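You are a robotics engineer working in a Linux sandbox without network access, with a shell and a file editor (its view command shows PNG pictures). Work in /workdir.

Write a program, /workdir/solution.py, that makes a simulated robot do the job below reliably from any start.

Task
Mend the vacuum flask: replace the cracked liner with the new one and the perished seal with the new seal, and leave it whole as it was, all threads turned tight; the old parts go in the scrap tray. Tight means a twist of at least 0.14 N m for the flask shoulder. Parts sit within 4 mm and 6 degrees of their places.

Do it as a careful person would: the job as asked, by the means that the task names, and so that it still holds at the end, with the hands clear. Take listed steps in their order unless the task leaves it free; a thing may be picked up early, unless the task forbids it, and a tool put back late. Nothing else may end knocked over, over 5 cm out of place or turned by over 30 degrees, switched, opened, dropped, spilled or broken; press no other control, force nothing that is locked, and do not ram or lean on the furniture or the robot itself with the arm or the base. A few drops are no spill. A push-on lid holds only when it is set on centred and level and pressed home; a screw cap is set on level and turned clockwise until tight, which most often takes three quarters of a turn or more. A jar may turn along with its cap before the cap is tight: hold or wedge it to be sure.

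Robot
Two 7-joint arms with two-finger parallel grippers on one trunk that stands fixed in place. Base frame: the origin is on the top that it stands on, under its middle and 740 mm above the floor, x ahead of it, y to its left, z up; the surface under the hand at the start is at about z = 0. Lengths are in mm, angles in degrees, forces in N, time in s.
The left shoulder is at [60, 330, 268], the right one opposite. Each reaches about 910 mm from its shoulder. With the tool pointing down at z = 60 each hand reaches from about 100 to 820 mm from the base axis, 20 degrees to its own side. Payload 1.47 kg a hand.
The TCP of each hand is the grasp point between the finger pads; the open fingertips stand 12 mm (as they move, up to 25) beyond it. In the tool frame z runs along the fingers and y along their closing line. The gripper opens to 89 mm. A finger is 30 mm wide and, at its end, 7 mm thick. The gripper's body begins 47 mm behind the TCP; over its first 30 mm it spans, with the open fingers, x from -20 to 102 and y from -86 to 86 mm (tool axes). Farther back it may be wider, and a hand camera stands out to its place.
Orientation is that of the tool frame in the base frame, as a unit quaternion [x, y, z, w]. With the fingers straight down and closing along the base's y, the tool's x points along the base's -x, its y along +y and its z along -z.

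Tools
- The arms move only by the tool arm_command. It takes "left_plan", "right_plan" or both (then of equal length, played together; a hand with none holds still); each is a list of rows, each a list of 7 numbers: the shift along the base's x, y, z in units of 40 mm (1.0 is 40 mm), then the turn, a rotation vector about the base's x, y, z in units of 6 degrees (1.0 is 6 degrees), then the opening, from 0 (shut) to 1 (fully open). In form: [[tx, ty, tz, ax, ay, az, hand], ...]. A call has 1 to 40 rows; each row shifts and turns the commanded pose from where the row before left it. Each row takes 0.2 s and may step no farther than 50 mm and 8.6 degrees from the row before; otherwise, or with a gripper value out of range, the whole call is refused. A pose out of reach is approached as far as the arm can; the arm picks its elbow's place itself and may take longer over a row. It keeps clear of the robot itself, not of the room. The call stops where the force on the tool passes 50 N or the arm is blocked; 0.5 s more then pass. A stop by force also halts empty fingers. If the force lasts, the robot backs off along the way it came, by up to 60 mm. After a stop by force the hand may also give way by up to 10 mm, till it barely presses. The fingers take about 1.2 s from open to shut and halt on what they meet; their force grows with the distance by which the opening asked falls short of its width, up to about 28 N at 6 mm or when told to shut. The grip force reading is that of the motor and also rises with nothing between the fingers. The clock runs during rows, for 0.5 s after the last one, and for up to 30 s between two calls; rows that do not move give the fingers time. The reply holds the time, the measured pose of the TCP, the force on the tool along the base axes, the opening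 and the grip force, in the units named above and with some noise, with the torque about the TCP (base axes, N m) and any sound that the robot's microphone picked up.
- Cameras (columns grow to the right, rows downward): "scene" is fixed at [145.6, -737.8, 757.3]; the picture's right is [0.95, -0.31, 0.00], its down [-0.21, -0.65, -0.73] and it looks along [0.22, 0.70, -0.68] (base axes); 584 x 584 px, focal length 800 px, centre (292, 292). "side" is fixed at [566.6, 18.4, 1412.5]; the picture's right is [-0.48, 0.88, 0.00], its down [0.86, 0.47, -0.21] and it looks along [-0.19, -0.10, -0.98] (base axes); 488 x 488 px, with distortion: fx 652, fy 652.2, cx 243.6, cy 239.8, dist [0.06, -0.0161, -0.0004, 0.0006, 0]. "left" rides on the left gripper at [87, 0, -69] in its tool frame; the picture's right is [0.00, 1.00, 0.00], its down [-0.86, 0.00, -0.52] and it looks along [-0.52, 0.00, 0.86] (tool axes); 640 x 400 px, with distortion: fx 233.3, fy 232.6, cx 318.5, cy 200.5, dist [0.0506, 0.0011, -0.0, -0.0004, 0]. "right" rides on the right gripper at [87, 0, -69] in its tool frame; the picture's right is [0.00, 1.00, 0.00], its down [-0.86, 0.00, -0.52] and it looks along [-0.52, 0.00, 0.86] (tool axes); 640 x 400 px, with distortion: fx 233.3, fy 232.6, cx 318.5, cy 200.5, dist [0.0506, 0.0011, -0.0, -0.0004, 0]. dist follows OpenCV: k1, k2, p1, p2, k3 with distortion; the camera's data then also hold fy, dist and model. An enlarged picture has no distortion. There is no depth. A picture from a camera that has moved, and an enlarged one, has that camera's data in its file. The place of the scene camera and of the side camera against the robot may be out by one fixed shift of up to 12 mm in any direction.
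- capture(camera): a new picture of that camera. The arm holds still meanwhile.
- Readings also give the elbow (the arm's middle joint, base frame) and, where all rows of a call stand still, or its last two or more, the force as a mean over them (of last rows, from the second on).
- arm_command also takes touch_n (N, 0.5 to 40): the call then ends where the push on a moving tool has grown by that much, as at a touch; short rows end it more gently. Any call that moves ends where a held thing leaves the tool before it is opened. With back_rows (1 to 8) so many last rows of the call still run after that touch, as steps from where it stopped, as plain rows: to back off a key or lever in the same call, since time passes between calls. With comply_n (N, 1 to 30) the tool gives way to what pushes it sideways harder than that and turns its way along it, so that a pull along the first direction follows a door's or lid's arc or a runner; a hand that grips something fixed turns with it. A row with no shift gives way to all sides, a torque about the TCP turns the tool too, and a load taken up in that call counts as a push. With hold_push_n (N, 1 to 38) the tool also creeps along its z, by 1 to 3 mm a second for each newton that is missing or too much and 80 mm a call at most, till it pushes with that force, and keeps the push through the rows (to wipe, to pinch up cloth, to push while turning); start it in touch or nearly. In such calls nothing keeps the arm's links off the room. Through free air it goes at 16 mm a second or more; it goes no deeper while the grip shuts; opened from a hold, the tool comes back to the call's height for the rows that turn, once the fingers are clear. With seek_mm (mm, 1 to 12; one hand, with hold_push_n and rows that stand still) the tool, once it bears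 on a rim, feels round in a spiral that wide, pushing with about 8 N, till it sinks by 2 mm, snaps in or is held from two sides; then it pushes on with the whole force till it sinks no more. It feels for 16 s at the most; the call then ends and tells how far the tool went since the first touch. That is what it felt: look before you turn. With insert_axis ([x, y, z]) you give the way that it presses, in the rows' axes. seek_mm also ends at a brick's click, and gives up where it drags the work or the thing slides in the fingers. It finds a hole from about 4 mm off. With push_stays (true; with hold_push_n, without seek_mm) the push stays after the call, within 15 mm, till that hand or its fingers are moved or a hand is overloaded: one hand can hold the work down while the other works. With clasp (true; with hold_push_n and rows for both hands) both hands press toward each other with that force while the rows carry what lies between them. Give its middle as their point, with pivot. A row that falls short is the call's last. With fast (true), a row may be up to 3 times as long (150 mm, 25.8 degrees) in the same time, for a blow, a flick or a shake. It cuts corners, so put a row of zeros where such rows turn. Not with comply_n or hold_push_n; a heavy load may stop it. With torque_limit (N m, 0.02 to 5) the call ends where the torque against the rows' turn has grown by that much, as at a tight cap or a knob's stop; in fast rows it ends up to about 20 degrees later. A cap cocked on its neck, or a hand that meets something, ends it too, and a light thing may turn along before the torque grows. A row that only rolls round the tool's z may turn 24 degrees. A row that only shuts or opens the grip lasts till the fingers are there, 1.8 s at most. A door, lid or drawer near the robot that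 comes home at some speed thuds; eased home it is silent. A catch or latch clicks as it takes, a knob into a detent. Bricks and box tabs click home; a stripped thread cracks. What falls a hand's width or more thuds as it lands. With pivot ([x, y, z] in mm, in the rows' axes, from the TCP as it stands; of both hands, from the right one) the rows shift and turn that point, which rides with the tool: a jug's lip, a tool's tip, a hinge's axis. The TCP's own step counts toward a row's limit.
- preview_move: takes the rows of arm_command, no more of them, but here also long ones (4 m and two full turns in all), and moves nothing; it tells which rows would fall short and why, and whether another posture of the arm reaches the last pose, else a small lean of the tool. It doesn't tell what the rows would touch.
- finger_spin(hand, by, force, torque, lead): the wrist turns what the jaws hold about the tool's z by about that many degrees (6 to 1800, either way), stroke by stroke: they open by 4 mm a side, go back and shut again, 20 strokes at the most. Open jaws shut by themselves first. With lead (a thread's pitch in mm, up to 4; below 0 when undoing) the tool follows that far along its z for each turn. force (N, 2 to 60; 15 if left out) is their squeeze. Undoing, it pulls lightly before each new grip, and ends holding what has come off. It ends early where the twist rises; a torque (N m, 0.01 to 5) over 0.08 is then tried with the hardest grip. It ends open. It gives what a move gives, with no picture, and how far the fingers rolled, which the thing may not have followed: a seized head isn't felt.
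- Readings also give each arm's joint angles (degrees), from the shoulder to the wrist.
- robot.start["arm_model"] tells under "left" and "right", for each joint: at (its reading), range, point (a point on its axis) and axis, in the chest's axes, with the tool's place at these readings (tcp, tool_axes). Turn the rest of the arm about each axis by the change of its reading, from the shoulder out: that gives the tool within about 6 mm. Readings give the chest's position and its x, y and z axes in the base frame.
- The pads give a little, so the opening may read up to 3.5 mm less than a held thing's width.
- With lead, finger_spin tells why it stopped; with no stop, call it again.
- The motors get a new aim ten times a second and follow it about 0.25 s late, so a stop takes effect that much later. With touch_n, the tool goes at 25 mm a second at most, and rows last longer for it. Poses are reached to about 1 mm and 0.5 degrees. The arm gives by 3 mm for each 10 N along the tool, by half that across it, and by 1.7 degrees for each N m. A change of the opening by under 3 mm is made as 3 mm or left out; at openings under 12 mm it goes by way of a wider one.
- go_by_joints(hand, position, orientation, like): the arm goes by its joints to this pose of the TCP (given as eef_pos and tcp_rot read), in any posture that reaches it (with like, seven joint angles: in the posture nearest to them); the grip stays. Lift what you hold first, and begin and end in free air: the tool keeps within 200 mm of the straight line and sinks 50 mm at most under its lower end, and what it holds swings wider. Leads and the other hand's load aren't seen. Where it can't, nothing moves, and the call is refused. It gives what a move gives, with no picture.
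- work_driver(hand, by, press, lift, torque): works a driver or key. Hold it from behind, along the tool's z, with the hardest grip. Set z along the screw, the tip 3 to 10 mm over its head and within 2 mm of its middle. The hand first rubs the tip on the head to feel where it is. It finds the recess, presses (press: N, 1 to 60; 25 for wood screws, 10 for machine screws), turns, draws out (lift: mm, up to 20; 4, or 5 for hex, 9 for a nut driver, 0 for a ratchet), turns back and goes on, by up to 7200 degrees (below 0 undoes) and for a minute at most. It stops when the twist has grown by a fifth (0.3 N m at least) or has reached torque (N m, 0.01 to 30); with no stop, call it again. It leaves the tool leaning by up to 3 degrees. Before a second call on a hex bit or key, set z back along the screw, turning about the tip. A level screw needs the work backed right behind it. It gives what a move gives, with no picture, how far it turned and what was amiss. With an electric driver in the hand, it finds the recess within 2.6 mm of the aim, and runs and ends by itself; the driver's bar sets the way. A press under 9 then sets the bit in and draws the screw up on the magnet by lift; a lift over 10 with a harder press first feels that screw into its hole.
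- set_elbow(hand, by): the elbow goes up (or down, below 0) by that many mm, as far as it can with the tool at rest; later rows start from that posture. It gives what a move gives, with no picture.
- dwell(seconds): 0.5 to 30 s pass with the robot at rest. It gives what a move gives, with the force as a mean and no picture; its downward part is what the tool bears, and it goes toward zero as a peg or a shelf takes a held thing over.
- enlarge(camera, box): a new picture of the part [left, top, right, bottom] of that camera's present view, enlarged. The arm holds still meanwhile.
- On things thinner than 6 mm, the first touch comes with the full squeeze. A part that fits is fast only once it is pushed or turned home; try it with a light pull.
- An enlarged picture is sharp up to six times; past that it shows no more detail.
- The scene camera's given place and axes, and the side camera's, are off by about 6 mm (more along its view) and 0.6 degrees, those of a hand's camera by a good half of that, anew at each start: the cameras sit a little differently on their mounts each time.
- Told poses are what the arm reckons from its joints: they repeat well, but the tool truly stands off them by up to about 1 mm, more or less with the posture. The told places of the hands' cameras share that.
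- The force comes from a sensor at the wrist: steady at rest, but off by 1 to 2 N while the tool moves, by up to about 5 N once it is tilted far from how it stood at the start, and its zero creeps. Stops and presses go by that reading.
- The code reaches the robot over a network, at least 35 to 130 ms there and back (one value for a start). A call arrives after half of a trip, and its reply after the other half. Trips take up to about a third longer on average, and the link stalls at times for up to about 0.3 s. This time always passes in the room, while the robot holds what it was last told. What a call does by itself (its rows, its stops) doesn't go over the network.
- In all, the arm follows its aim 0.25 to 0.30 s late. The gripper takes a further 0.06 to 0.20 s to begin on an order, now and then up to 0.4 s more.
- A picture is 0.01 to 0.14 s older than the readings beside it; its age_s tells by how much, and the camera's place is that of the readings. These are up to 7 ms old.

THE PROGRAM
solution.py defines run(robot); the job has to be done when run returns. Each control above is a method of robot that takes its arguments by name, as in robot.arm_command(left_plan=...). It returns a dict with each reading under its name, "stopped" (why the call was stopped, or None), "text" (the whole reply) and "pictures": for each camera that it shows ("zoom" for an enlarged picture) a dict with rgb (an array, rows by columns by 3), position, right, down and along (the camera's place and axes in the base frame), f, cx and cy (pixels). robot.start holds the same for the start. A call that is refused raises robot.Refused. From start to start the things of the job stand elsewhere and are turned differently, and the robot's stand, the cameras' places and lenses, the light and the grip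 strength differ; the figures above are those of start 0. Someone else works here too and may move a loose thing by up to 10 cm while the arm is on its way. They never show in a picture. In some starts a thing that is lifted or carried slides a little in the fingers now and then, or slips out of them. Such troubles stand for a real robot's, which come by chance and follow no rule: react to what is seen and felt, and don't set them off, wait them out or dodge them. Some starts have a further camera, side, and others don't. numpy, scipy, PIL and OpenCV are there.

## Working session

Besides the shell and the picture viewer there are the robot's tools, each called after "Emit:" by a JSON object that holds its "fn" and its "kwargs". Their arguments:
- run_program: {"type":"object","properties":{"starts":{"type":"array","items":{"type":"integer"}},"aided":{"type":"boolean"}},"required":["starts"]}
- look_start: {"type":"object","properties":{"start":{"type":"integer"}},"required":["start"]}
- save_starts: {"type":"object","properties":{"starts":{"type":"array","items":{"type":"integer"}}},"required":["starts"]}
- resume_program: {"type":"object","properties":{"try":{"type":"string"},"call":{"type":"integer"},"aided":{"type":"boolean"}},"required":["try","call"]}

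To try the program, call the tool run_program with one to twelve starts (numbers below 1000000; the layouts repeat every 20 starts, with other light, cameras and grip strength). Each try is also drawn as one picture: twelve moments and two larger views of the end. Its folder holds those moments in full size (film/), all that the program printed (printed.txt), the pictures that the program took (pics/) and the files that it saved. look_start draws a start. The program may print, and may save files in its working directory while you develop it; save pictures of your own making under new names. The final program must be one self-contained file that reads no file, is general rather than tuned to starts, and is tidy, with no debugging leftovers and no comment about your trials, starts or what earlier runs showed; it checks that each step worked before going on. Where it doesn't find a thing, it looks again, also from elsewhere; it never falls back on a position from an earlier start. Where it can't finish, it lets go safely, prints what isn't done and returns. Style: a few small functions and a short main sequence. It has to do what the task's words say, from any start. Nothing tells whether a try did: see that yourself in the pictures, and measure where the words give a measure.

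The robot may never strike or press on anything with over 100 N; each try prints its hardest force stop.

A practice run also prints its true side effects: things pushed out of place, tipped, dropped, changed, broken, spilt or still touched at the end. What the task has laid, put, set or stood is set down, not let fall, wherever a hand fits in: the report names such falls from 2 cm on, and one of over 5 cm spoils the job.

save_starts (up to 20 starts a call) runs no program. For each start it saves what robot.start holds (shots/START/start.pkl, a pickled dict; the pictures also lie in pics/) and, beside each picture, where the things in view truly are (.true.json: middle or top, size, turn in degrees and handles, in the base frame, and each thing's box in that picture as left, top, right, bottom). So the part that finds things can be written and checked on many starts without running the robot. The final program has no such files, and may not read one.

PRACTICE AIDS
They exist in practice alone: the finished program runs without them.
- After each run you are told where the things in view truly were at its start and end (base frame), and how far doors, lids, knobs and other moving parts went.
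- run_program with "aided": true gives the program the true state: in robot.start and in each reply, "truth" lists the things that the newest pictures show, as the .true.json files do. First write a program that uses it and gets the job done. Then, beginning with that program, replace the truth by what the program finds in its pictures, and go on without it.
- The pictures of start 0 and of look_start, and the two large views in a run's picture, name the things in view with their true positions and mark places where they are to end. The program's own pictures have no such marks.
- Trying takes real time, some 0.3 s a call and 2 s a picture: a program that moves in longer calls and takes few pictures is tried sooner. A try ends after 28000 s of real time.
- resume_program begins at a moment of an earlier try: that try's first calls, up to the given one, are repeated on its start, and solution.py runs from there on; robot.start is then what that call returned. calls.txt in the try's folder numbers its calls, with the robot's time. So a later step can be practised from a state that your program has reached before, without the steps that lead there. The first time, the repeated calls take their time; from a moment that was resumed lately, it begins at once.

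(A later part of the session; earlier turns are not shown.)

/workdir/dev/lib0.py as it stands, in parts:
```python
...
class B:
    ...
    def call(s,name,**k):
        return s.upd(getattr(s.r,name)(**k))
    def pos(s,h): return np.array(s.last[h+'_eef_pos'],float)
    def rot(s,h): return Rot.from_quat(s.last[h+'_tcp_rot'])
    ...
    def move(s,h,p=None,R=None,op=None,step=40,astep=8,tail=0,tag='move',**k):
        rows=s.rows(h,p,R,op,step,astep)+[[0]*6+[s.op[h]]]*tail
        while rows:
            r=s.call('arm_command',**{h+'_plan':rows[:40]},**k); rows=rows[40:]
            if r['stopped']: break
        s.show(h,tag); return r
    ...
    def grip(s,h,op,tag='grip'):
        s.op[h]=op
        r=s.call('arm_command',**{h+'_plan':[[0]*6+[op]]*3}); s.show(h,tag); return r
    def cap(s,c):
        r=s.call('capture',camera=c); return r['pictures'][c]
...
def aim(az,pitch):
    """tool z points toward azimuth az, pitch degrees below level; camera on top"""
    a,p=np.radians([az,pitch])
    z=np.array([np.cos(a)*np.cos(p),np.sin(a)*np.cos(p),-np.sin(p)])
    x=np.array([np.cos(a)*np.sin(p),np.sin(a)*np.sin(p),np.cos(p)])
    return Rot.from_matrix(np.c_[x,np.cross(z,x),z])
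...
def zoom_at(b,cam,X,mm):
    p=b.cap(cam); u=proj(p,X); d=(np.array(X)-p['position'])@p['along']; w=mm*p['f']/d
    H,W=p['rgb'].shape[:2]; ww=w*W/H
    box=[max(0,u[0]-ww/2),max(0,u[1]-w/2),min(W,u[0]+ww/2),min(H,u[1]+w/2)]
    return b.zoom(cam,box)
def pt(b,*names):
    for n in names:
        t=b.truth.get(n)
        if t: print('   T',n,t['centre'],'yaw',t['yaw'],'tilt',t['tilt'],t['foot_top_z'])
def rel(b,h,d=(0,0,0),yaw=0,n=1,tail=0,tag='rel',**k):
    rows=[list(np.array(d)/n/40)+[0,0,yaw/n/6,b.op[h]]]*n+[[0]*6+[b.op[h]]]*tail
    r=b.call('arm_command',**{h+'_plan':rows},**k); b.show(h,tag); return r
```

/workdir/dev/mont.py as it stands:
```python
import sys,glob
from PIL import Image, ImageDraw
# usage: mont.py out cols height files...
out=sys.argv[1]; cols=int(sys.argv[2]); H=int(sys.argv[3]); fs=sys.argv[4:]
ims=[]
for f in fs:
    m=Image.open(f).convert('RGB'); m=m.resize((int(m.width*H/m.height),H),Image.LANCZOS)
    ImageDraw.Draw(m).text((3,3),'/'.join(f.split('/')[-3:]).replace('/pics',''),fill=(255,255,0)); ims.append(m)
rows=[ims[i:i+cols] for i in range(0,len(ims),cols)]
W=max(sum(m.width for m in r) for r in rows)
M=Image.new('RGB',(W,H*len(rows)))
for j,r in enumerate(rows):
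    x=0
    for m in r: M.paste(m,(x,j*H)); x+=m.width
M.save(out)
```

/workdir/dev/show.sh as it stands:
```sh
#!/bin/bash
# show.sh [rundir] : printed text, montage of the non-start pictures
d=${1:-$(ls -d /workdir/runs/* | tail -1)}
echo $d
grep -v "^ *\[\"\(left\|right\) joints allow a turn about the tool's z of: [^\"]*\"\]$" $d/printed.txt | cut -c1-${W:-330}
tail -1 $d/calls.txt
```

```bash
cd /workdir; W=130 dev/show.sh | grep -v "^.down"; python3 dev/mont.py v/a.png 3 400 $(ls runs/011_start0/pics/*zoom.png | tail -5) $(ls runs/011_start0/pics/*left.png | tail -1)
```

```text
/workdir/runs/011_start0
[move] t=132.8 left p=[299.8, -20.1, 309.5] q=[-0.002, 1.0, -0.002, 0.0] F=[0.3, -0.1, -1.2] M=[0.01, 0.04, 0.01] w=50.8 g=27.5 j=
[move] t=134.6 left p=[299.3, -9.3, 85.5] q=[0.002, 1.0, -0.001, 0.003] F=[-0.2, 0.4, -0.8] M=[-0.05, -0.02, 0.01] w=50.8 g=27.4 j
[move] t=136.0 left p=[299.3, -9.4, 74.4] q=[0.003, 1.0, -0.001, 0.002] F=[0.1, 0.3, 0.1] M=[-0.01, 0.0, 0.0] w=50.8 g=26.9 j=[44.
[grip] t=137.8 left p=[299.4, -9.5, 74.4] q=[0.003, 1.0, -0.001, 0.003] F=[0.18, 0.07, -0.19] M=[-0.02, 0.04, 0.01] w=80.0 g=0.1 j
[move] t=139.4 left p=[299.8, -9.1, 174.7] q=[0.002, 1.0, -0.001, 0.003] F=[0.23, 0.2, 0.14] M=[0.01, 0.06, 0.0] w=80.0 g=0.0 j=[4
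[move] t=140.8 left p=[299.4, -9.0, 284.7] q=[0.002, 1.0, -0.001, 0.003] F=[0.2, -0.3, -0.1] M=[0.05, 0.05, 0.0] w=80.0 g=0.1 j=[4
[move] t=142.6 left p=[346.8, -131.0, 279.6] q=[0.001, 1.0, 0.002, -0.002] F=[0.18, -0.34, -0.03] M=[0.01, 0.0, 0.01] w=80.0 g=0.1
[move] t=144.4 left p=[345.9, -130.4, 209.8] q=[0.001, 1.0, 0.001, -0.002] F=[0.47, -0.28, -0.26] M=[0.01, 0.04, 0.01] w=58.0 g=0.
[grip] t=146.2 left p=[345.9, -130.3, 210.0] q=[0.001, 1.0, 0.001, -0.001] F=[0.28, 0.0, 0.2] M=[0.0, 0.04, 0.0] w=43.2 g=27.4 j=[
[pull] t=148.3 left p=[346.2, -130.3, 212.5] q=[0.001, 1.0, 0.001, -0.001] F=[0.27, 0.24, 0.37] M=[-0.01, -0.01, 0.01] w=39.6 g=25
   T cracked liner [346.0, -130.0, 103.0] yaw -47.0 tilt 0 [10.0, 195.0]
   T perished seal [346.0, -131.0, 194.0] yaw -47.0 tilt 1 [188.0, 201.0]
[pull] t=149.8 left p=[346.2, -130.3, 213.2] q=[0.001, 1.0, 0.001, -0.001] F=[0.27, -0.13, -1.66] M=[0.02, 0.06, 0.0] w=39.6 g=26.
   T cracked liner [346.0, -130.0, 103.0] yaw -47.0 tilt 1 [10.0, 196.0]
   T perished seal [346.0, -131.0, 195.0] yaw -47.0 tilt 0 [189.0, 201.0]
[pull] t=151.3 left p=[346.3, -130.1, 215.5] q=[0.001, 1.0, 0.001, -0.001] F=[0.36, 0.1, -1.83] M=[-0.01, 0.07, 0.01] w=40.0 g=27.
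   T cracked liner [346.0, -130.0, 104.0] yaw -46.0 tilt 1 [11.0, 197.0]
   T perished seal [346.0, -130.0, 196.0] yaw -46.0 tilt 0 [190.0, 202.0]
[pull] t=152.8 left p=[346.0, -129.9, 217.9] q=[0.001, 1.0, 0.001, -0.001] F=[0.23, -0.17, -2.21] M=[0.03, 0.04, 0.0] w=38.8 g=23.
   T cracked liner [345.0, -129.0, 105.0] yaw -46.0 tilt 1 [12.0, 199.0]
   T perished seal [346.0, -130.0, 197.0] yaw -46.0 tilt 0 [191.0, 203.0]
[pull] t=154.3 left p=[346.0, -130.2, 219.1] q=[0.001, 1.0, 0.001, -0.001] F=[0.42, -0.05, -2.16] M=[0.0, 0.07, 0.0] w=39.2 g=25.4
   T cracked liner [345.0, -129.0, 106.0] yaw -45.0 tilt 0 [13.0, 198.0]
   T perished seal [346.0, -130.0, 198.0] yaw -45.0 tilt 0 [191.0, 204.0]
[pull] t=156.0 left p=[346.5, -130.2, 269.8] q=[0.001, 1.0, 0.001, -0.001] F=[0.17, -0.04, -1.94] M=[0.04, 0.03, 0.0] w=40.0 g=26.
   T cracked liner [346.0, -130.0, 155.0] yaw -45.0 tilt 0 [62.0, 248.0]
   T perished seal [346.0, -130.0, 247.0] yaw -45.0 tilt 0 [241.0, 253.0]
155 156.2 s enlarge
```

View /workdir/v/a.png

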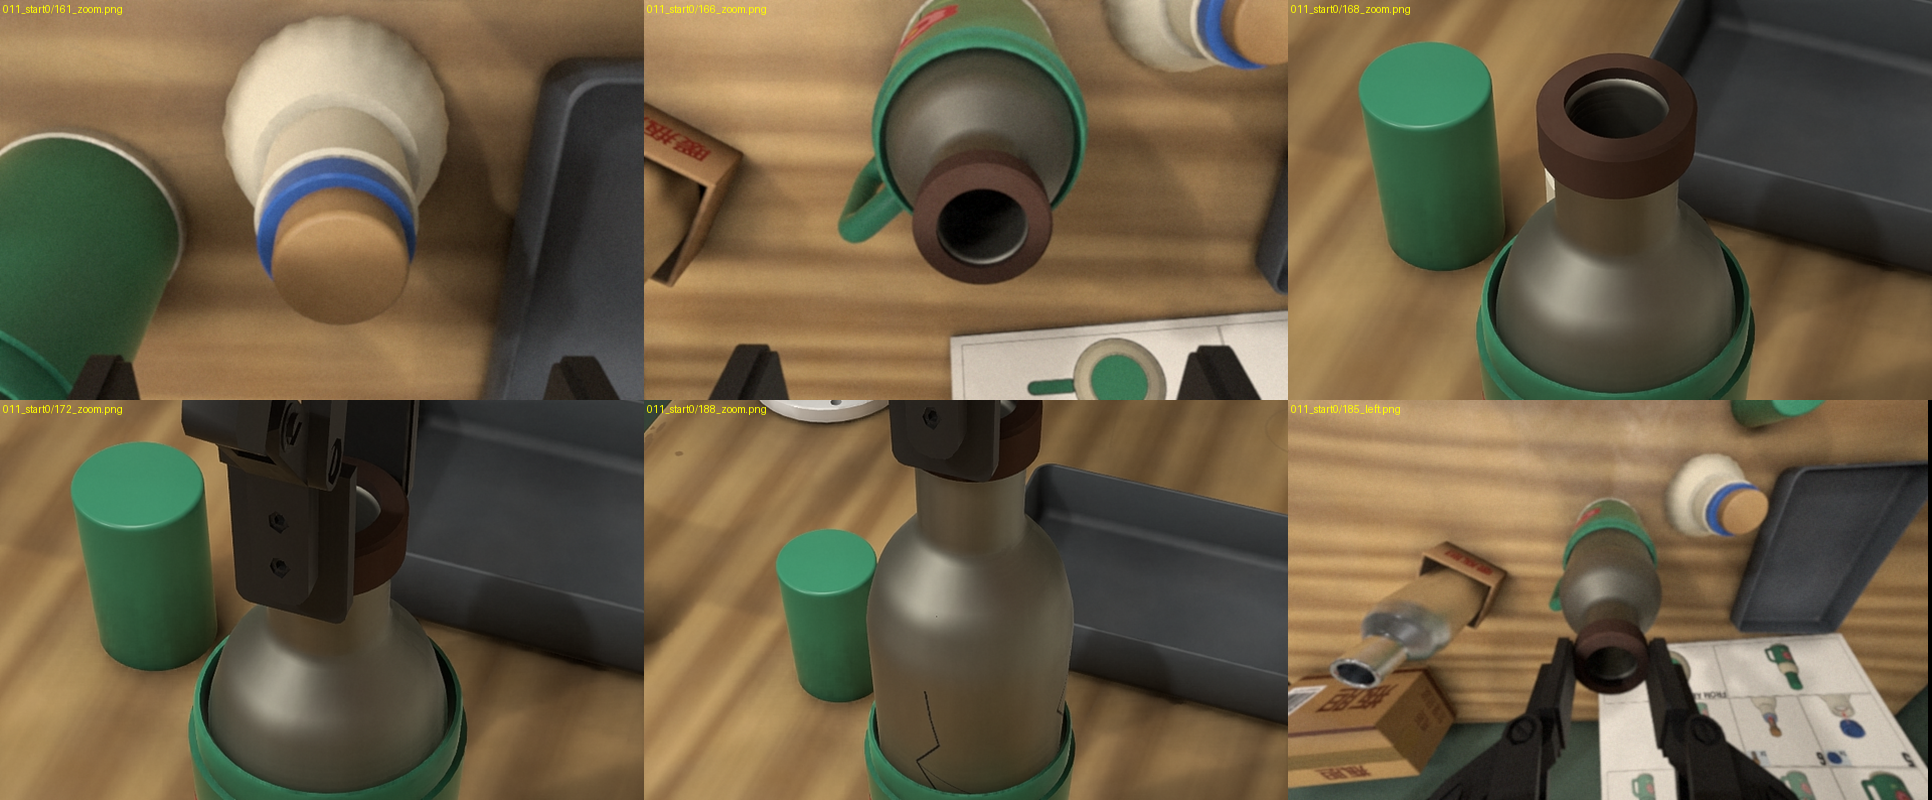

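```bash
cd /workdir; tail -22 runs/011_start0/calls.txt | tr '\n' ';'; cat > dev/e1.py <<'EOF'
def run(robot):
    b=B(robot); h='left'
    c=np.array([346.3,-130.3,0.])
    b.op[h]=0.65
    b.grip(h,42.0/88.8)
    for i in range(5):
        rel(b,h,[0,0,2.5],tail=3,tag='pull'); b.cap('right'); pt(b,'cracked liner','perished seal')
    rel(b,h,[0,0,50],n=2,tail=3,tag='pull'); b.cap(h); pt(b,'cracked liner','perished seal')
    zoom_at(b,'right',c+[0,0,220],120)
    zoom_at(b,h,c+[0,0,250],80)
    b.move(h,[330,-160,400],aim(-60,35),tail=2)
    P=b.pos(h)+b.rot(h).apply([0,0,18])
    b.move('right',[430,-330,330],aim(120,-5),tail=2)
    zoom_at(b,'right',P,80); pt(b,'cracked liner','perished seal')
EOF
cat dev/lib0.py dev/e1.py > solution.py
```

```text
134 142.7 s capture;135 142.8 s enlarge;136 142.9 s capture;137 143.0 s enlarge;138 144.4 s arm_command;139 146.2 s arm_command;140 146.3 s capture;141 146.4 s enlarge;142 148.3 s arm_command;143 148.4 s capture;144 149.8 s arm_command;145 149.9 s capture;146 151.3 s arm_command;147 151.4 s capture;148 152.8 s arm_command;149 152.9 s capture;150 154.3 s arm_command;151 154.4 s capture;152 156.0 s arm_command;153 156.1 s capture;154 156.2 s capture;155 156.2 s enlarge;
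```

Emit:
{"fn": "resume_program", "kwargs": {"try": "011_start0", "call": 138, "aided": true}}

```text
start 0: the program ran to its end; ended at 162 s after 21 calls; force stops 0; side effects: old seal was dropped, not set down; picture: runs/012_start0/film.png
truly, at the start (base frame, mm): flask body middle [357.0, -154.0, 68.0], turned -68.0 degrees; new liner middle [419.0, -347.0, 96.0], turned -122.0 degrees; new seal middle [169.0, -246.0, 6.0], turned 30.0 degrees; flask cover middle [348.0, -131.0, 207.0], turned -68.0 degrees; flask shoulder middle [348.0, -131.0, 166.0], turned -68.0 degrees; scrap tray top [383.0, 150.0, 4.0], turned 90.0 degrees; scrap tray middle [383.0, 150.0, 18.0], turned -90.0 degrees; flask leaflet middle [637.0, 69.0, 133.0], turned -84.0 degrees; liner carton middle [419.0, -347.0, 25.0], turned -122.0 degrees
truly, at the end (base frame, mm): flask body middle [363.0, -149.0, 68.0], turned -48.0 degrees; new liner middle [419.0, -347.0, 96.0], turned -122.0 degrees; new seal middle [169.0, -246.0, 6.0], turned 30.0 degrees; pouring ring middle [300.0, -10.0, 88.0], turned -126.0 degrees; cork stopper middle [299.0, -9.0, 84.0], turned -126.0 degrees; flask cover middle [200.0, 29.0, 36.0], turned -68.0 degrees; flask shoulder middle [300.0, -10.0, 43.0], turned -126.0 degrees; cracked liner middle [346.0, -130.0, 103.0], turned -48.0 degrees; perished seal middle [368.0, -294.0, 6.0], turned 49.0 degrees; scrap tray top [383.0, 150.0, 4.0], turned 90.0 degrees; liner carton middle [419.0, -347.0, 25.0], turned -122.0 degrees; spares carton middle [683.0, -580.0, 60.0], turned -86.0 degrees
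 -0.001] F=[0.55, -0.2, -0.53] M=[0.03, 0.09, 0.0] w=43.2 g=2.0 j=[45.3, 14.9, 14.4, 101.1, -4.0, 64.5, -119.2] stop=None
   T cracked liner [346.0, -130.0, 103.0] yaw -48.0 tilt 0 [10.0, 195.0]
   T perished seal [346.0, -130.0, 194.0] yaw -48.0 tilt 2 [187.0, 201.0]
[pull] t=148.9 left p=[346.0, -130.2, 214.9] q=[0.001, 1.0, 0.001, -0.001] F=[0.04, -0.02, -0.24] M=[0.01, 0.01, 0.0] w=42.8 g=2.3 j=[45.3, 14.8, 14.4, 100.9, -3.9, 64.8, -119.2] stop=None
   T cracked liner [346.0, -130.0, 103.0] yaw -48.0 tilt 0 [10.0, 195.0]
   T perished seal [346.0, -130.0, 194.0] yaw -48.0 tilt 1 [188.0, 201.0]
[pull] t=150.4 left p=[345.9, -130.4, 217.9] q=[0.001, 1.0, 0.001, -0.001] F=[0.16, 0.18, -0.44] M=[-0.04, 0.03, 0.0] w=42.8 g=1.2 j=[45.2, 14.7, 14.4, 100.6, -3.9, 65.3, -119.2] stop=None
   T cracked liner [346.0, -130.0, 103.0] yaw -48.0 tilt 0 [10.0, 195.0]
   T perished seal [346.0, -130.0, 195.0] yaw -47.0 tilt 1 [189.0, 202.0]
[pull] t=151.9 left p=[345.9, -130.3, 219.5] q=[0.001, 1.0, 0.001, -0.001] F=[0.33, -0.02, 0.02] M=[0.02, 0.06, 0.0] w=42.8 g=1.7 j=[45.2, 14.6, 14.4, 100.4, -3.9, 65.6, -119.3] stop=None
   T cracked liner [346.0, -130.0, 103.0] yaw -48.0 tilt 0 [10.0, 195.0]
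   T perished seal [346.0, -130.0, 197.0] yaw -47.0 tilt 1 [191.0, 204.0]
[pull] t=153.3 left p=[345.9, -130.3, 222.5] q=[0.001, 1.0, 0.001, -0.001] F=[0.32, -0.19, -0.53] M=[0.03, 0.05, -0.01] w=42.8 g=1.4 j=[45.2, 14.5, 14.5, 100.1, -3.8, 66.0, -119.3] stop=None
   T cracked liner [346.0, -130.0, 103.0] yaw -48.0 tilt 0 [10.0, 195.0]
   T perished seal [346.0, -130.0, 200.0] yaw -47.0 tilt 1 [194.0, 207.0]
[pull] t=155.1 left p=[346.0, -130.6, 272.7] q=[0.001, 1.0, 0.001, -0.001] F=[-0.14, -0.16, 0.01] M=[0.03, 0.0, 0.0] w=42.4 g=1.5 j=[44.9, 13.2, 15.0, 93.6, -3.4, 73.8, -119.6] stop=None
   T cracked liner [346.0, -130.0, 103.0] yaw -48.0 tilt 0 [10.0, 195.0]
   T perished seal [346.0, -130.0, 248.0] yaw -47.0 tilt 1 [241.0, 254.0]
[move] t=159.7 left p=[330.5, -159.3, 400.9] q=[0.769, -0.442, 0.4, 0.23] F=[0.19, 0.0, -0.12] M=[-0.06, 0.03, -0.01] w=42.0 g=0.0 j=[30.6, -17.6, 31.0, 130.8, 27.3, 10.2, -19.2] stop=None
       ['heard: thud']
[move] t=161.9 right p=[429.6, -330.7, 330.7] q=[-0.337, -0.586, -0.367, 0.639] F=[-0.01, 1.12, 1.36] M=[-0.1, -0.18, 0.07] w=88.8 g=0.1 j=[98.0, -61.0, -103.6, 101.5, 26.4, 109.1, -106.6] stop=None
   T cracked liner [346.0, -130.0, 103.0] yaw -48.0 tilt 0 [10.0, 195.0]
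   T perished seal [368.0, -294.0, 6.0] yaw 49.0 tilt 0 [0.0, 12.0]
```

```bash
cd /workdir; W=230 dev/show.sh | grep -v "^.down"; python3 dev/mont.py v/a.png 3 400 $(ls runs/012_start0/pics/*zoom.png | tail -3)
```

```text
/workdir/runs/012_start0
[grip] t=146.0 left p=[346.2, -130.3, 209.6] q=[0.001, 1.0, 0.001, -0.001] F=[0.28, 0.01, 0.11] M=[0.0, 0.05, 0.01] w=43.2 g=2.6 j=[45.3, 15.1, 14.3, 101.4, -4.0, 64.1, -119.2] stop=None
[pull] t=147.4 left p=[346.1, -130.3, 213.0] q=[0.001, 1.0, 0.001, -0.001] F=[0.55, -0.2, -0.53] M=[0.03, 0.09, 0.0] w=43.2 g=2.0 j=[45.3, 14.9, 14.4, 101.1, -4.0, 64.5, -119.2] stop=None
   T cracked liner [346.0, -130.0, 103.0] yaw -48.0 tilt 0 [10.0, 195.0]
   T perished seal [346.0, -130.0, 194.0] yaw -48.0 tilt 2 [187.0, 201.0]
[pull] t=148.9 left p=[346.0, -130.2, 214.9] q=[0.001, 1.0, 0.001, -0.001] F=[0.04, -0.02, -0.24] M=[0.01, 0.01, 0.0] w=42.8 g=2.3 j=[45.3, 14.8, 14.4, 100.9, -3.9, 64.8, -119.2] stop=None
   T cracked liner [346.0, -130.0, 103.0] yaw -48.0 tilt 0 [10.0, 195.0]
   T perished seal [346.0, -130.0, 194.0] yaw -48.0 tilt 1 [188.0, 201.0]
[pull] t=150.4 left p=[345.9, -130.4, 217.9] q=[0.001, 1.0, 0.001, -0.001] F=[0.16, 0.18, -0.44] M=[-0.04, 0.03, 0.0] w=42.8 g=1.2 j=[45.2, 14.7, 14.4, 100.6, -3.9, 65.3, -119.2] stop=None
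   T cracked liner [346.0, -130.0, 103.0] yaw -48.0 tilt 0 [10.0, 195.0]
   T perished seal [346.0, -130.0, 195.0] yaw -47.0 tilt 1 [189.0, 202.0]
[pull] t=151.9 left p=[345.9, -130.3, 219.5] q=[0.001, 1.0, 0.001, -0.001] F=[0.33, -0.02, 0.02] M=[0.02, 0.06, 0.0] w=42.8 g=1.7 j=[45.2, 14.6, 14.4, 100.4, -3.9, 65.6, -119.3] stop=None
   T cracked liner [346.0, -130.0, 103.0] yaw -48.0 tilt 0 [10.0, 195.0]
   T perished seal [346.0, -130.0, 197.0] yaw -47.0 tilt 1 [191.0, 204.0]
[pull] t=153.3 left p=[345.9, -130.3, 222.5] q=[0.001, 1.0, 0.001, -0.001] F=[0.32, -0.19, -0.53] M=[0.03, 0.05, -0.01] w=42.8 g=1.4 j=[45.2, 14.5, 14.5, 100.1, -3.8, 66.0, -119.3] stop=None
   T cracked liner [346.0, -130.0, 103.0] yaw -48.0 tilt 0 [10.0, 195.0]
   T perished seal [346.0, -130.0, 200.0] yaw -47.0 tilt 1 [194.0, 207.0]
[pull] t=155.1 left p=[346.0, -130.6, 272.7] q=[0.001, 1.0, 0.001, -0.001] F=[-0.14, -0.16, 0.01] M=[0.03, 0.0, 0.0] w=42.4 g=1.5 j=[44.9, 13.2, 15.0, 93.6, -3.4, 73.8, -119.6] stop=None
   T cracked liner [346.0, -130.0, 103.0] yaw -48.0 tilt 0 [10.0, 195.0]
   T perished seal [346.0, -130.0, 248.0] yaw -47.0 tilt 1 [241.0, 254.0]
[move] t=159.7 left p=[330.5, -159.3, 400.9] q=[0.769, -0.442, 0.4, 0.23] F=[0.19, 0.0, -0.12] M=[-0.06, 0.03, -0.01] w=42.0 g=0.0 j=[30.6, -17.6, 31.0, 130.8, 27.3, 10.2, -19.2] stop=None
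       ['heard: thud']
[move] t=161.9 right p=[429.6, -330.7, 330.7] q=[-0.337, -0.586, -0.367, 0.639] F=[-0.01, 1.12, 1.36] M=[-0.1, -0.18, 0.07] w=88.8 g=0.1 j=[98.0, -61.0, -103.6, 101.5, 26.4, 109.1, -106.6] stop=None
   T cracked liner [346.0, -130.0, 103.0] yaw -48.0 tilt 0 [10.0, 195.0]
   T perished seal [368.0, -294.0, 6.0] yaw 49.0 tilt 0 [0.0, 12.0]
159 162.1 s enlarge
```

View /workdir/v/a.png

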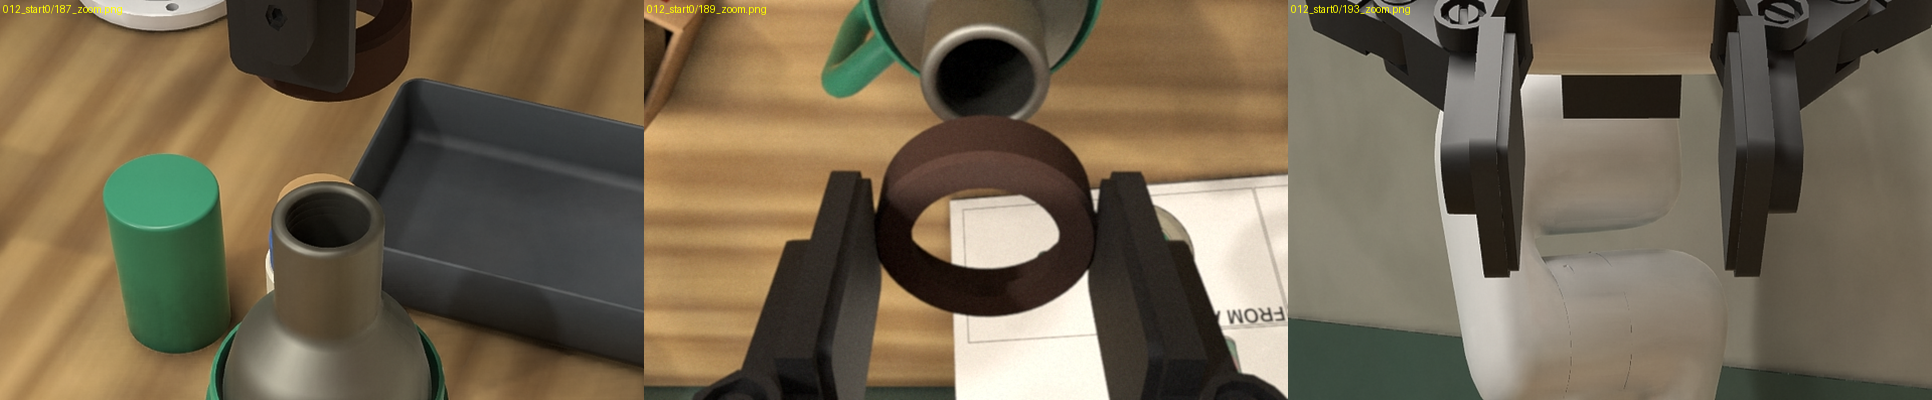

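```bash
cd /workdir; cat > dev/e1.py <<'EOF'
def run(robot):
    b=B(robot); h='left'
    c=np.array([346.3,-130.3,0.])
    b.op[h]=0.65
    rel(b,h,[0,0,-10],tail=1)
    b.grip(h,41.0/88.8)
    for i in range(5):
        rel(b,h,[0,0,2.5],tail=3,tag='pull'); b.cap('right'); pt(b,'cracked liner','perished seal')
    rel(b,h,[0,0,50],n=2,tail=3,tag='pull'); b.cap(h); pt(b,'cracked liner','perished seal')
    P=b.pos(h)+b.rot(h).apply([0,0,10])
    zoom_at(b,h,P,70)
    for w in (38,35,32,29,26,32,38,41):
        b.grip(h,w/88.8,tag=str(w)); zoom_at(b,h,P,70); print(b.truth['perished seal'])
    b.call('dwell',seconds=10); b.cap(h);  pt(b,'perished seal')
EOF
cat dev/lib0.py dev/e1.py > solution.py
```

```text
(no output)
```

Emit:
{"fn": "resume_program", "kwargs": {"try": "011_start0", "call": 138, "aided": true}}

```text
start 0: the program ran to its end; ended at 179 s after 42 calls; force stops 0; side effects: none; picture: runs/013_start0/film.png
truly, at the start (base frame, mm): flask body middle [357.0, -154.0, 68.0], turned -68.0 degrees; new liner middle [419.0, -347.0, 96.0], turned -122.0 degrees; new seal middle [169.0, -246.0, 6.0], turned 30.0 degrees; flask cover middle [348.0, -131.0, 207.0], turned -68.0 degrees; flask shoulder middle [348.0, -131.0, 166.0], turned -68.0 degrees; scrap tray top [383.0, 150.0, 4.0], turned 90.0 degrees; scrap tray middle [383.0, 150.0, 18.0], turned -90.0 degrees; flask leaflet middle [637.0, 69.0, 133.0], turned -84.0 degrees; liner carton middle [419.0, -347.0, 25.0], turned -122.0 degrees
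truly, at the end (base frame, mm): flask body middle [363.0, -147.0, 68.0], turned -48.0 degrees; new liner middle [419.0, -347.0, 96.0], turned -122.0 degrees; new seal middle [169.0, -246.0, 6.0], turned 30.0 degrees; pouring ring middle [300.0, -10.0, 88.0], turned -126.0 degrees; cork stopper middle [299.0, -9.0, 84.0], turned -126.0 degrees; flask cover middle [200.0, 29.0, 36.0], turned -68.0 degrees; flask shoulder middle [300.0, -10.0, 43.0], turned -126.0 degrees; cracked liner middle [347.0, -129.0, 103.0], turned -44.0 degrees; perished seal middle [347.0, -129.0, 192.0], turned -43.0 degrees; scrap tray top [383.0, 150.0, 4.0], turned 90.0 degrees; liner carton middle [419.0, -347.0, 25.0], turned -122.0 degrees; spares carton middle [683.0, -580.0, 60.0], turned -86.0 degrees; scrap tray middle [383.0, 150.0, 18.0], turned -90.0 degrees; flask leaflet middle [637.0, 69.0, 133.0], turned -84.0 degrees
None
{'name': 'perished seal', 'centre': [347.0, -129.0, 192.0], 'size': [44.0, 44.0, 12.0], 'yaw': -43.0, 'tilt': 0, 'foot_top_z': [186.0, 198.0]}
[35] t=159.7 left p=[346.8, -130.5, 263.2] q=[0.0, 1.0, 0.0, -0.001] F=[-0.11, -0.13, -0.56] M=[0.04, 0.0, 0.0] w=35.2 g=0.1 j=[44.7, 13.4, 15.1, 94.9, -3.5, 72.2, -119.5] stop=None
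{'name': 'perished seal', 'centre': [347.0, -129.0, 192.0], 'size': [44.0, 44.0, 12.0], 'yaw': -43.0, 'tilt': 0, 'foot_top_z': [186.0, 198.0]}
[32] t=161.1 left p=[346.9, -130.5, 263.2] q=[0.0, 1.0, 0.0, -0.001] F=[-0.08, -0.13, -0.58] M=[0.03, 0.01, 0.0] w=32.0 g=0.0 j=[44.7, 13.4, 15.1, 94.9, -3.5, 72.2, -119.5] stop=None
{'name': 'perished seal', 'centre': [347.0, -129.0, 192.0], 'size': [44.0, 44.0, 12.0], 'yaw': -43.0, 'tilt': 0, 'foot_top_z': [186.0, 198.0]}
[29] t=162.4 left p=[346.9, -130.5, 263.1] q=[0.0, 1.0, 0.0, -0.001] F=[-0.09, -0.15, -0.59] M=[0.03, -0.02, 0.0] w=29.2 g=0.0 j=[44.7, 13.4, 15.1, 94.9, -3.5, 72.2, -119.5] stop=None
{'name': 'perished seal', 'centre': [347.0, -129.0, 192.0], 'size': [44.0, 44.0, 12.0], 'yaw': -43.0, 'tilt': 0, 'foot_top_z': [186.0, 198.0]}
[26] t=163.8 left p=[346.9, -130.5, 263.1] q=[0.0, 1.0, 0.0, -0.001] F=[-0.08, -0.16, -0.58] M=[0.02, 0.0, 0.01] w=26.0 g=0.0 j=[44.7, 13.4, 15.1, 94.9, -3.5, 72.2, -119.5] stop=None
{'name': 'perished seal', 'centre': [347.0, -129.0, 192.0], 'size': [44.0, 44.0, 12.0], 'yaw': -43.0, 'tilt': 0, 'foot_top_z': [186.0, 198.0]}
[32] t=165.4 left p=[346.9, -130.5, 263.1] q=[0.0, 1.0, 0.0, -0.001] F=[-0.1, -0.21, -0.58] M=[0.04, 0.0, 0.01] w=32.0 g=0.1 j=[44.7, 13.4, 15.1, 95.0, -3.5, 72.2, -119.5] stop=None
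{'name': 'perished seal', 'centre': [347.0, -129.0, 192.0], 'size': [44.0, 44.0, 12.0], 'yaw': -43.0, 'tilt': 0, 'foot_top_z': [186.0, 198.0]}
[38] t=167.0 left p=[346.7, -130.3, 262.9] q=[0.0, 1.0, 0.0, -0.001] F=[0.03, -0.12, -0.54] M=[0.03, 0.02, 0.0] w=38.0 g=0.1 j=[44.7, 13.3, 15.1, 95.0, -3.5, 72.1, -119.5] stop=None
{'name': 'perished seal', 'centre': [347.0, -129.0, 192.0], 'size': [44.0, 44.0, 12.0], 'yaw': -43.0, 'tilt': 0, 'foot_top_z': [186.0, 198.0]}
[41] t=168.4 left p=[346.7, -130.3, 262.9] q=[0.0, 1.0, 0.0, -0.001] F=[0.05, -0.12, -0.5] M=[0.01, 0.02, 0.0] w=41.2 g=0.1 j=[44.7, 13.3, 15.1, 95.1, -3.5, 72.1, -119.5] stop=None
{'name': 'perished seal', 'centre': [347.0, -129.0, 192.0], 'size': [44.0, 44.0, 12.0], 'yaw': -43.0, 'tilt': 0, 'foot_top_z': [186.0, 198.0]}
   T perished seal [347.0, -129.0, 192.0] yaw -43.0 tilt 0 [186.0, 198.0]
```

```bash
cd /workdir; W=160 dev/show.sh | grep -v "^.down"; python3 dev/mont.py v/a.png 3 300 $(ls runs/013_start0/pics/*zoom.png | tail -9)
```

```text
/workdir/runs/013_start0
[rel] t=145.4 left p=[346.8, -129.9, 199.7] q=[0.001, 1.0, 0.001, -0.001] F=[0.1, 0.0, 0.0] M=[0.01, 0.03, -0.01] w=58.0 g=0.1 j=[45.2, 15.6, 14.3, 102.5, -4.2,
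[grip] t=147.5 left p=[346.6, -130.0, 199.6] q=[0.001, 1.0, 0.001, -0.001] F=[0.3, -0.17, -0.07] M=[0.04, 0.06, 0.0] w=42.8 g=5.9 j=[45.2, 15.5, 14.3, 102.5, -4
[pull] t=148.6 left p=[346.6, -130.2, 203.2] q=[0.001, 1.0, 0.0, -0.001] F=[0.01, 0.21, 0.78] M=[-0.01, 0.05, -0.02] w=39.6 g=19.9 j=[45.2, 15.4, 14.4, 102.2, -
   T cracked liner [346.0, -130.0, 103.0] yaw -48.0 tilt 0 [10.0, 195.0]
   T perished seal [347.0, -130.0, 194.0] yaw -48.0 tilt 1 [188.0, 201.0]
[pull] t=150.1 left p=[346.4, -130.1, 205.2] q=[0.001, 1.0, 0.0, -0.001] F=[0.21, -0.07, -2.28] M=[0.0, 0.03, 0.0] w=39.6 g=19.4 j=[45.1, 15.3, 14.4, 102.0, -4.
   T cracked liner [346.0, -129.0, 104.0] yaw -47.0 tilt 1 [11.0, 198.0]
   T perished seal [347.0, -130.0, 196.0] yaw -47.0 tilt 1 [189.0, 203.0]
[pull] t=151.6 left p=[346.4, -130.2, 207.7] q=[0.001, 1.0, 0.0, -0.001] F=[0.18, -0.36, -2.11] M=[0.08, 0.03, 0.0] w=39.2 g=19.3 j=[45.1, 15.1, 14.5, 101.8, -4
   T cracked liner [346.0, -129.0, 106.0] yaw -47.0 tilt 1 [13.0, 200.0]
   T perished seal [347.0, -130.0, 198.0] yaw -47.0 tilt 2 [191.0, 205.0]
[pull] t=153.1 left p=[346.3, -130.2, 209.7] q=[0.001, 1.0, 0.0, -0.001] F=[0.39, -0.31, -2.08] M=[-0.01, 0.06, 0.0] w=39.2 g=18.8 j=[45.1, 15.0, 14.5, 101.6, -
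   T cracked liner [346.0, -129.0, 108.0] yaw -46.0 tilt 1 [15.0, 202.0]
   T perished seal [347.0, -130.0, 200.0] yaw -46.0 tilt 2 [193.0, 207.0]
[pull] t=154.6 left p=[346.4, -130.4, 212.5] q=[0.001, 1.0, 0.0, -0.001] F=[0.35, -0.24, -2.37] M=[-0.05, 0.06, 0.0] w=38.8 g=18.3 j=[45.1, 14.9, 14.5, 101.3, -
   T cracked liner [346.0, -128.0, 110.0] yaw -46.0 tilt 1 [17.0, 204.0]
   T perished seal [347.0, -131.0, 202.0] yaw -46.0 tilt 2 [195.0, 209.0]
[pull] t=156.3 left p=[346.7, -130.5, 262.7] q=[0.001, 1.0, 0.0, -0.001] F=[0.11, 0.04, -2.11] M=[0.01, 0.04, 0.01] w=39.6 g=19.0 j=[44.7, 13.4, 15.1, 95.0, -3.
   T cracked liner [346.0, -128.0, 160.0] yaw -46.0 tilt 2 [67.0, 254.0]
   T perished seal [347.0, -131.0, 252.0] yaw -46.0 tilt 2 [245.0, 259.0]
[38] t=158.3 left p=[346.8, -130.6, 263.2] q=[0.001, 1.0, 0.0, -0.001] F=[0.0, -0.1, -0.85] M=[0.03, 0.0, 0.0] w=38.0 g=0.1 j=[44.7, 13.4, 15.1, 94.9, -3.5, 72.
{'name': 'perished seal', 'centre': [347.0, -129.0, 192.0], 'size': [44.0, 44.0, 12.0], 'yaw': -43.0, 'tilt': 0, 'foot_top_z': [186.0, 198.0]}
[35] t=159.7 left p=[346.8, -130.5, 263.2] q=[0.0, 1.0, 0.0, -0.001] F=[-0.11, -0.13, -0.56] M=[0.04, 0.0, 0.0] w=35.2 g=0.1 j=[44.7, 13.4, 15.1, 94.9, -3.5, 72
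{'name': 'perished seal', 'centre': [347.0, -129.0, 192.0], 'size': [44.0, 44.0, 12.0], 'yaw': -43.0, 'tilt': 0, 'foot_top_z': [186.0, 198.0]}
[32] t=161.1 left p=[346.9, -130.5, 263.2] q=[0.0, 1.0, 0.0, -0.001] F=[-0.08, -0.13, -0.58] M=[0.03, 0.01, 0.0] w=32.0 g=0.0 j=[44.7, 13.4, 15.1, 94.9, -3.5, 7
{'name': 'perished seal', 'centre': [347.0, -129.0, 192.0], 'size': [44.0, 44.0, 12.0], 'yaw': -43.0, 'tilt': 0, 'foot_top_z': [186.0, 198.0]}
[29] t=162.4 left p=[346.9, -130.5, 263.1] q=[0.0, 1.0, 0.0, -0.001] F=[-0.09, -0.15, -0.59] M=[0.03, -0.02, 0.0] w=29.2 g=0.0 j=[44.7, 13.4, 15.1, 94.9, -3.5, 
{'name': 'perished seal', 'centre': [347.0, -129.0, 192.0], 'size': [44.0, 44.0, 12.0], 'yaw': -43.0, 'tilt': 0, 'foot_top_z': [186.0, 198.0]}
[26] t=163.8 left p=[346.9, -130.5, 263.1] q=[0.0, 1.0, 0.0, -0.001] F=[-0.08, -0.16, -0.58] M=[0.02, 0.0, 0.01] w=26.0 g=0.0 j=[44.7, 13.4, 15.1, 94.9, -3.5, 7
{'name': 'perished seal', 'centre': [347.0, -129.0, 192.0], 'size': [44.0, 44.0, 12.0], 'yaw': -43.0, 'tilt': 0, 'foot_top_z': [186.0, 198.0]}
[32] t=165.4 left p=[346.9, -130.5, 263.1] q=[0.0, 1.0, 0.0, -0.001] F=[-0.1, -0.21, -0.58] M=[0.04, 0.0, 0.01] w=32.0 g=0.1 j=[44.7, 13.4, 15.1, 95.0, -3.5, 72
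{'name': 'perished seal', 'centre': [347.0, -129.0, 192.0], 'size': [44.0, 44.0, 12.0], 'yaw': -43.0, 'tilt': 0, 'foot_top_z': [186.0, 198.0]}
[38] t=167.0 left p=[346.7, -130.3, 262.9] q=[0.0, 1.0, 0.0, -0.001] F=[0.03, -0.12, -0.54] M=[0.03, 0.02, 0.0] w=38.0 g=0.1 j=[44.7, 13.3, 15.1, 95.0, -3.5, 72
{'name': 'perished seal', 'centre': [347.0, -129.0, 192.0], 'size': [44.0, 44.0, 12.0], 'yaw': -43.0, 'tilt': 0, 'foot_top_z': [186.0, 198.0]}
[41] t=168.4 left p=[346.7, -130.3, 262.9] q=[0.0, 1.0, 0.0, -0.001] F=[0.05, -0.12, -0.5] M=[0.01, 0.02, 0.0] w=41.2 g=0.1 j=[44.7, 13.3, 15.1, 95.1, -3.5, 72.
{'name': 'perished seal', 'centre': [347.0, -129.0, 192.0], 'size': [44.0, 44.0, 12.0], 'yaw': -43.0, 'tilt': 0, 'foot_top_z': [186.0, 198.0]}
   T perished seal [347.0, -129.0, 192.0] yaw -43.0 tilt 0 [186.0, 198.0]
180 179.3 s capture
```

View /workdir/v/a.png

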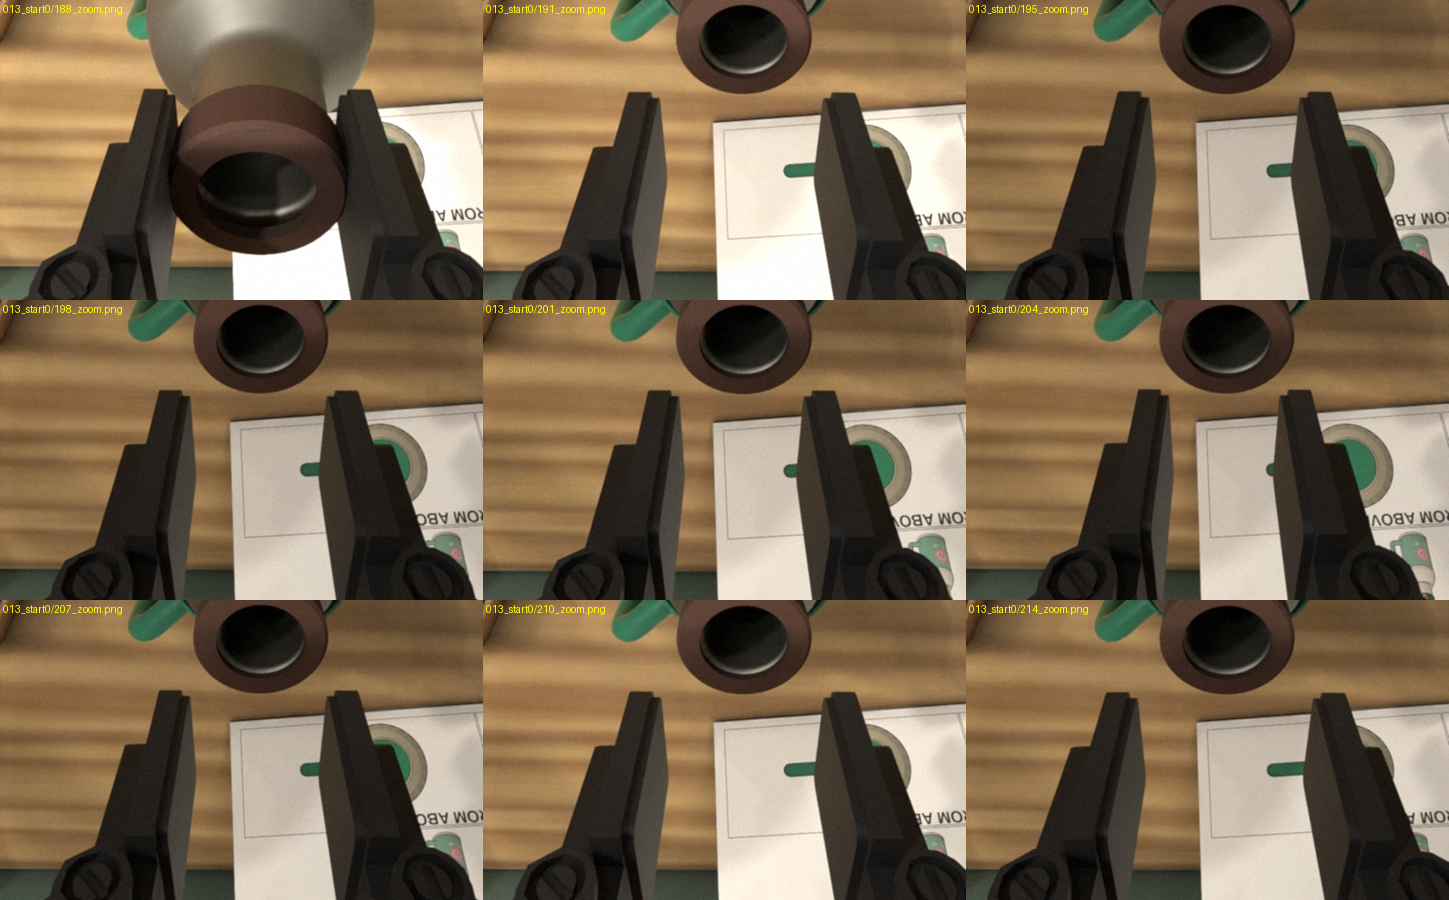

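```bash
cd /workdir; cat > dev/e1.py <<'EOF'
def st(b,h,tag):
    r=b.last; b.cap('right'); t=b.truth['perished seal']; l=b.truth['cracked liner']
    print(f"{tag:8s} t={r['clock']} z={r[h+'_eef_pos'][2]} w={r[h+'_width']} g={r[h+'_grip_force']} F={r[h+'_mean force'] if h+'_mean force' in r else ''} seal={t['centre']} tilt={t['tilt']} rel={t['centre'][2]-r[h+'_eef_pos'][2]:.1f} liner={l['centre']}")
def run(robot):
    b=B(robot); h='left'
    b.show=lambda *a,**k:None
    c=np.array([346.3,-130.3,0.])
    b.op[h]=0.65
    rel(b,h,[0,0,-10],tail=1)
    for w in (43.0,42.5,42.0):
        b.grip(h,w/88.8); st(b,h,f'grip{w}')
        b.call('dwell',seconds=1); st(b,h,'dwell')
        rel(b,h,[0,0,6],n=3,tail=2); st(b,h,'up6')
        rel(b,h,[0,0,10],n=3,tail=2); st(b,h,'up16')
        b.call('dwell',seconds=4); st(b,h,'dwell')
        if w==42.0: break
        rel(b,h,[0,0,-12],n=4,tail=2); st(b,h,'down')
        b.grip(h,0.6); rel(b,h,[0,0,-4],tail=2); st(b,h,'open')
    b.grip(h,0); st(b,h,'shut'); zoom_at(b,h,b.pos(h)+[0,0,-10],70)
    b.call('dwell',seconds=4); st(b,h,'dwell')
    b.grip(h,42.3/88.8); st(b,h,'relax'); zoom_at(b,h,b.pos(h)+[0,0,-10],70)
    b.call('dwell',seconds=2); st(b,h,'dwell')
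EOF
cat dev/lib0.py dev/e1.py > solution.py
```

```text
(no output)
```

Emit:
{"fn": "resume_program", "kwargs": {"try": "011_start0", "call": 138, "aided": true}}

```text
start 0: the program ran to its end; ended at 201 s after 53 calls; force stops 0; side effects: none; picture: runs/014_start0/film.png
truly, at the start (base frame, mm): flask body middle [357.0, -154.0, 68.0], turned -68.0 degrees; new liner middle [419.0, -347.0, 96.0], turned -122.0 degrees; new seal middle [169.0, -246.0, 6.0], turned 30.0 degrees; flask cover middle [348.0, -131.0, 207.0], turned -68.0 degrees; flask shoulder middle [348.0, -131.0, 166.0], turned -68.0 degrees; scrap tray top [383.0, 150.0, 4.0], turned 90.0 degrees; scrap tray middle [383.0, 150.0, 18.0], turned -90.0 degrees; flask leaflet middle [637.0, 69.0, 133.0], turned -84.0 degrees; liner carton middle [419.0, -347.0, 25.0], turned -122.0 degrees
truly, at the end (base frame, mm): flask body middle [364.0, -151.0, 68.0], turned -48.0 degrees; new liner middle [419.0, -347.0, 96.0], turned -122.0 degrees; new seal middle [169.0, -246.0, 6.0], turned 30.0 degrees; pouring ring middle [300.0, -10.0, 88.0], turned -126.0 degrees; cork stopper middle [299.0, -9.0, 84.0], turned -126.0 degrees; flask cover middle [200.0, 29.0, 36.0], turned -68.0 degrees; flask shoulder middle [300.0, -10.0, 43.0], turned -126.0 degrees; cracked liner middle [347.0, -133.0, 103.0], turned -46.0 degrees; perished seal middle [347.0, -134.0, 192.0], turned -46.0 degrees; scrap tray top [383.0, 150.0, 4.0], turned 90.0 degrees; liner carton middle [419.0, -347.0, 25.0], turned -122.0 degrees; scrap tray middle [383.0, 150.0, 18.0], turned -90.0 degrees; spares carton middle [683.0, -580.0, 60.0], turned -86.0 degrees; flask leaflet middle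 [637.0, 69.0, 133.0], turned -84.0 degrees
3, -0.16] seal=[347.0, -130.0, 192.0] tilt=0 rel=-24.1 liner=[346.0, -130.0, 103.0]
down     t=158.6 z=204.1 w=43.2 g=0.0 F=[0.2, -0.13, -0.12] seal=[347.0, -131.0, 192.0] tilt=0 rel=-12.1 liner=[346.0, -130.0, 103.0]
open     t=161.3 z=199.8 w=53.2 g=0.1 F=[-0.01, -0.05, -0.1] seal=[347.0, -131.0, 192.0] tilt=0 rel=-7.8 liner=[346.0, -130.0, 103.0]
grip42.5 t=163.0 z=199.9 w=42.8 g=1.1 F=[-0.01, 0.1, -0.01] seal=[347.0, -131.0, 192.0] tilt=0 rel=-7.9 liner=[346.0, -130.0, 103.0]
dwell    t=164.7 z=199.9 w=42.8 g=0.8 F=[0.0, 0.07, 0.07] seal=[347.0, -131.0, 192.0] tilt=0 rel=-7.9 liner=[346.0, -130.0, 103.0]
up6      t=166.4 z=206.4 w=42.4 g=0.7 F=[-0.04, -0.25, -0.47] seal=[347.0, -130.0, 197.0] tilt=2 rel=-9.4 liner=[346.0, -130.0, 103.0]
up16     t=168.1 z=215.8 w=42.4 g=0.8 F=[0.06, -0.45, -0.23] seal=[347.0, -130.0, 207.0] tilt=2 rel=-8.8 liner=[346.0, -130.0, 103.0]
dwell    t=172.7 z=215.7 w=42.4 g=0.5 F=[0.1, -0.55, -0.29] seal=[347.0, -130.0, 207.0] tilt=2 rel=-8.7 liner=[346.0, -130.0, 103.0]
down     t=174.6 z=204.0 w=43.2 g=3.0 F=[0.05, -0.21, -0.24] seal=[347.0, -131.0, 194.0] tilt=6 rel=-10.0 liner=[346.0, -130.0, 103.0]
open     t=177.5 z=199.9 w=52.8 g=0.1 F=[0.32, -0.31, -0.25] seal=[347.0, -130.0, 192.0] tilt=0 rel=-7.9 liner=[346.0, -130.0, 103.0]
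grip42.0 t=179.0 z=199.9 w=42.8 g=1.2 F=[0.4, -0.28, -0.2] seal=[347.0, -131.0, 192.0] tilt=0 rel=-7.9 liner=[346.0, -130.0, 103.0]
dwell    t=180.7 z=199.9 w=42.8 g=2.2 F=[0.45, -0.23, -0.18] seal=[347.0, -131.0, 192.0] tilt=0 rel=-7.9 liner=[346.0, -130.0, 103.0]
up6      t=182.4 z=205.7 w=42.8 g=1.9 F=[0.26, -0.21, -0.64] seal=[347.0, -130.0, 194.0] tilt=1 rel=-11.7 liner=[346.0, -130.0, 103.0]
up16     t=184.1 z=216.3 w=42.4 g=1.1 F=[-0.08, -0.33, -0.48] seal=[347.0, -130.0, 202.0] tilt=0 rel=-14.3 liner=[346.0, -130.0, 103.0]
dwell    t=188.7 z=216.2 w=42.4 g=0.4 F=[-0.03, -0.19, -0.55] seal=[347.0, -130.0, 202.0] tilt=0 rel=-14.2 liner=[346.0, -130.0, 103.0]
shut     t=191.2 z=221.2 w=20.4 g=27.6 F=[-0.01, 0.27, 2.36] seal=[347.0, -134.0, 202.0] tilt=0 rel=-19.2 liner=[347.0, -132.0, 103.0]
dwell    t=196.1 z=221.2 w=20.4 g=27.7 F=[0.21, -0.13, -0.2] seal=[347.0, -133.0, 202.0] tilt=0 rel=-19.2 liner=[347.0, -133.0, 103.0]
relax    t=197.8 z=221.2 w=42.8 g=0.0 F=[0.23, -0.09, -0.25] seal=[347.0, -134.0, 192.0] tilt=0 rel=-29.2 liner=[347.0, -133.0, 103.0]
dwell    t=200.6 z=221.1 w=42.8 g=0.0 F=[0.27, -0.06, -0.31] seal=[347.0, -134.0, 192.0] tilt=0 rel=-29.1 liner=[347.0, -133.0, 103.0]
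```

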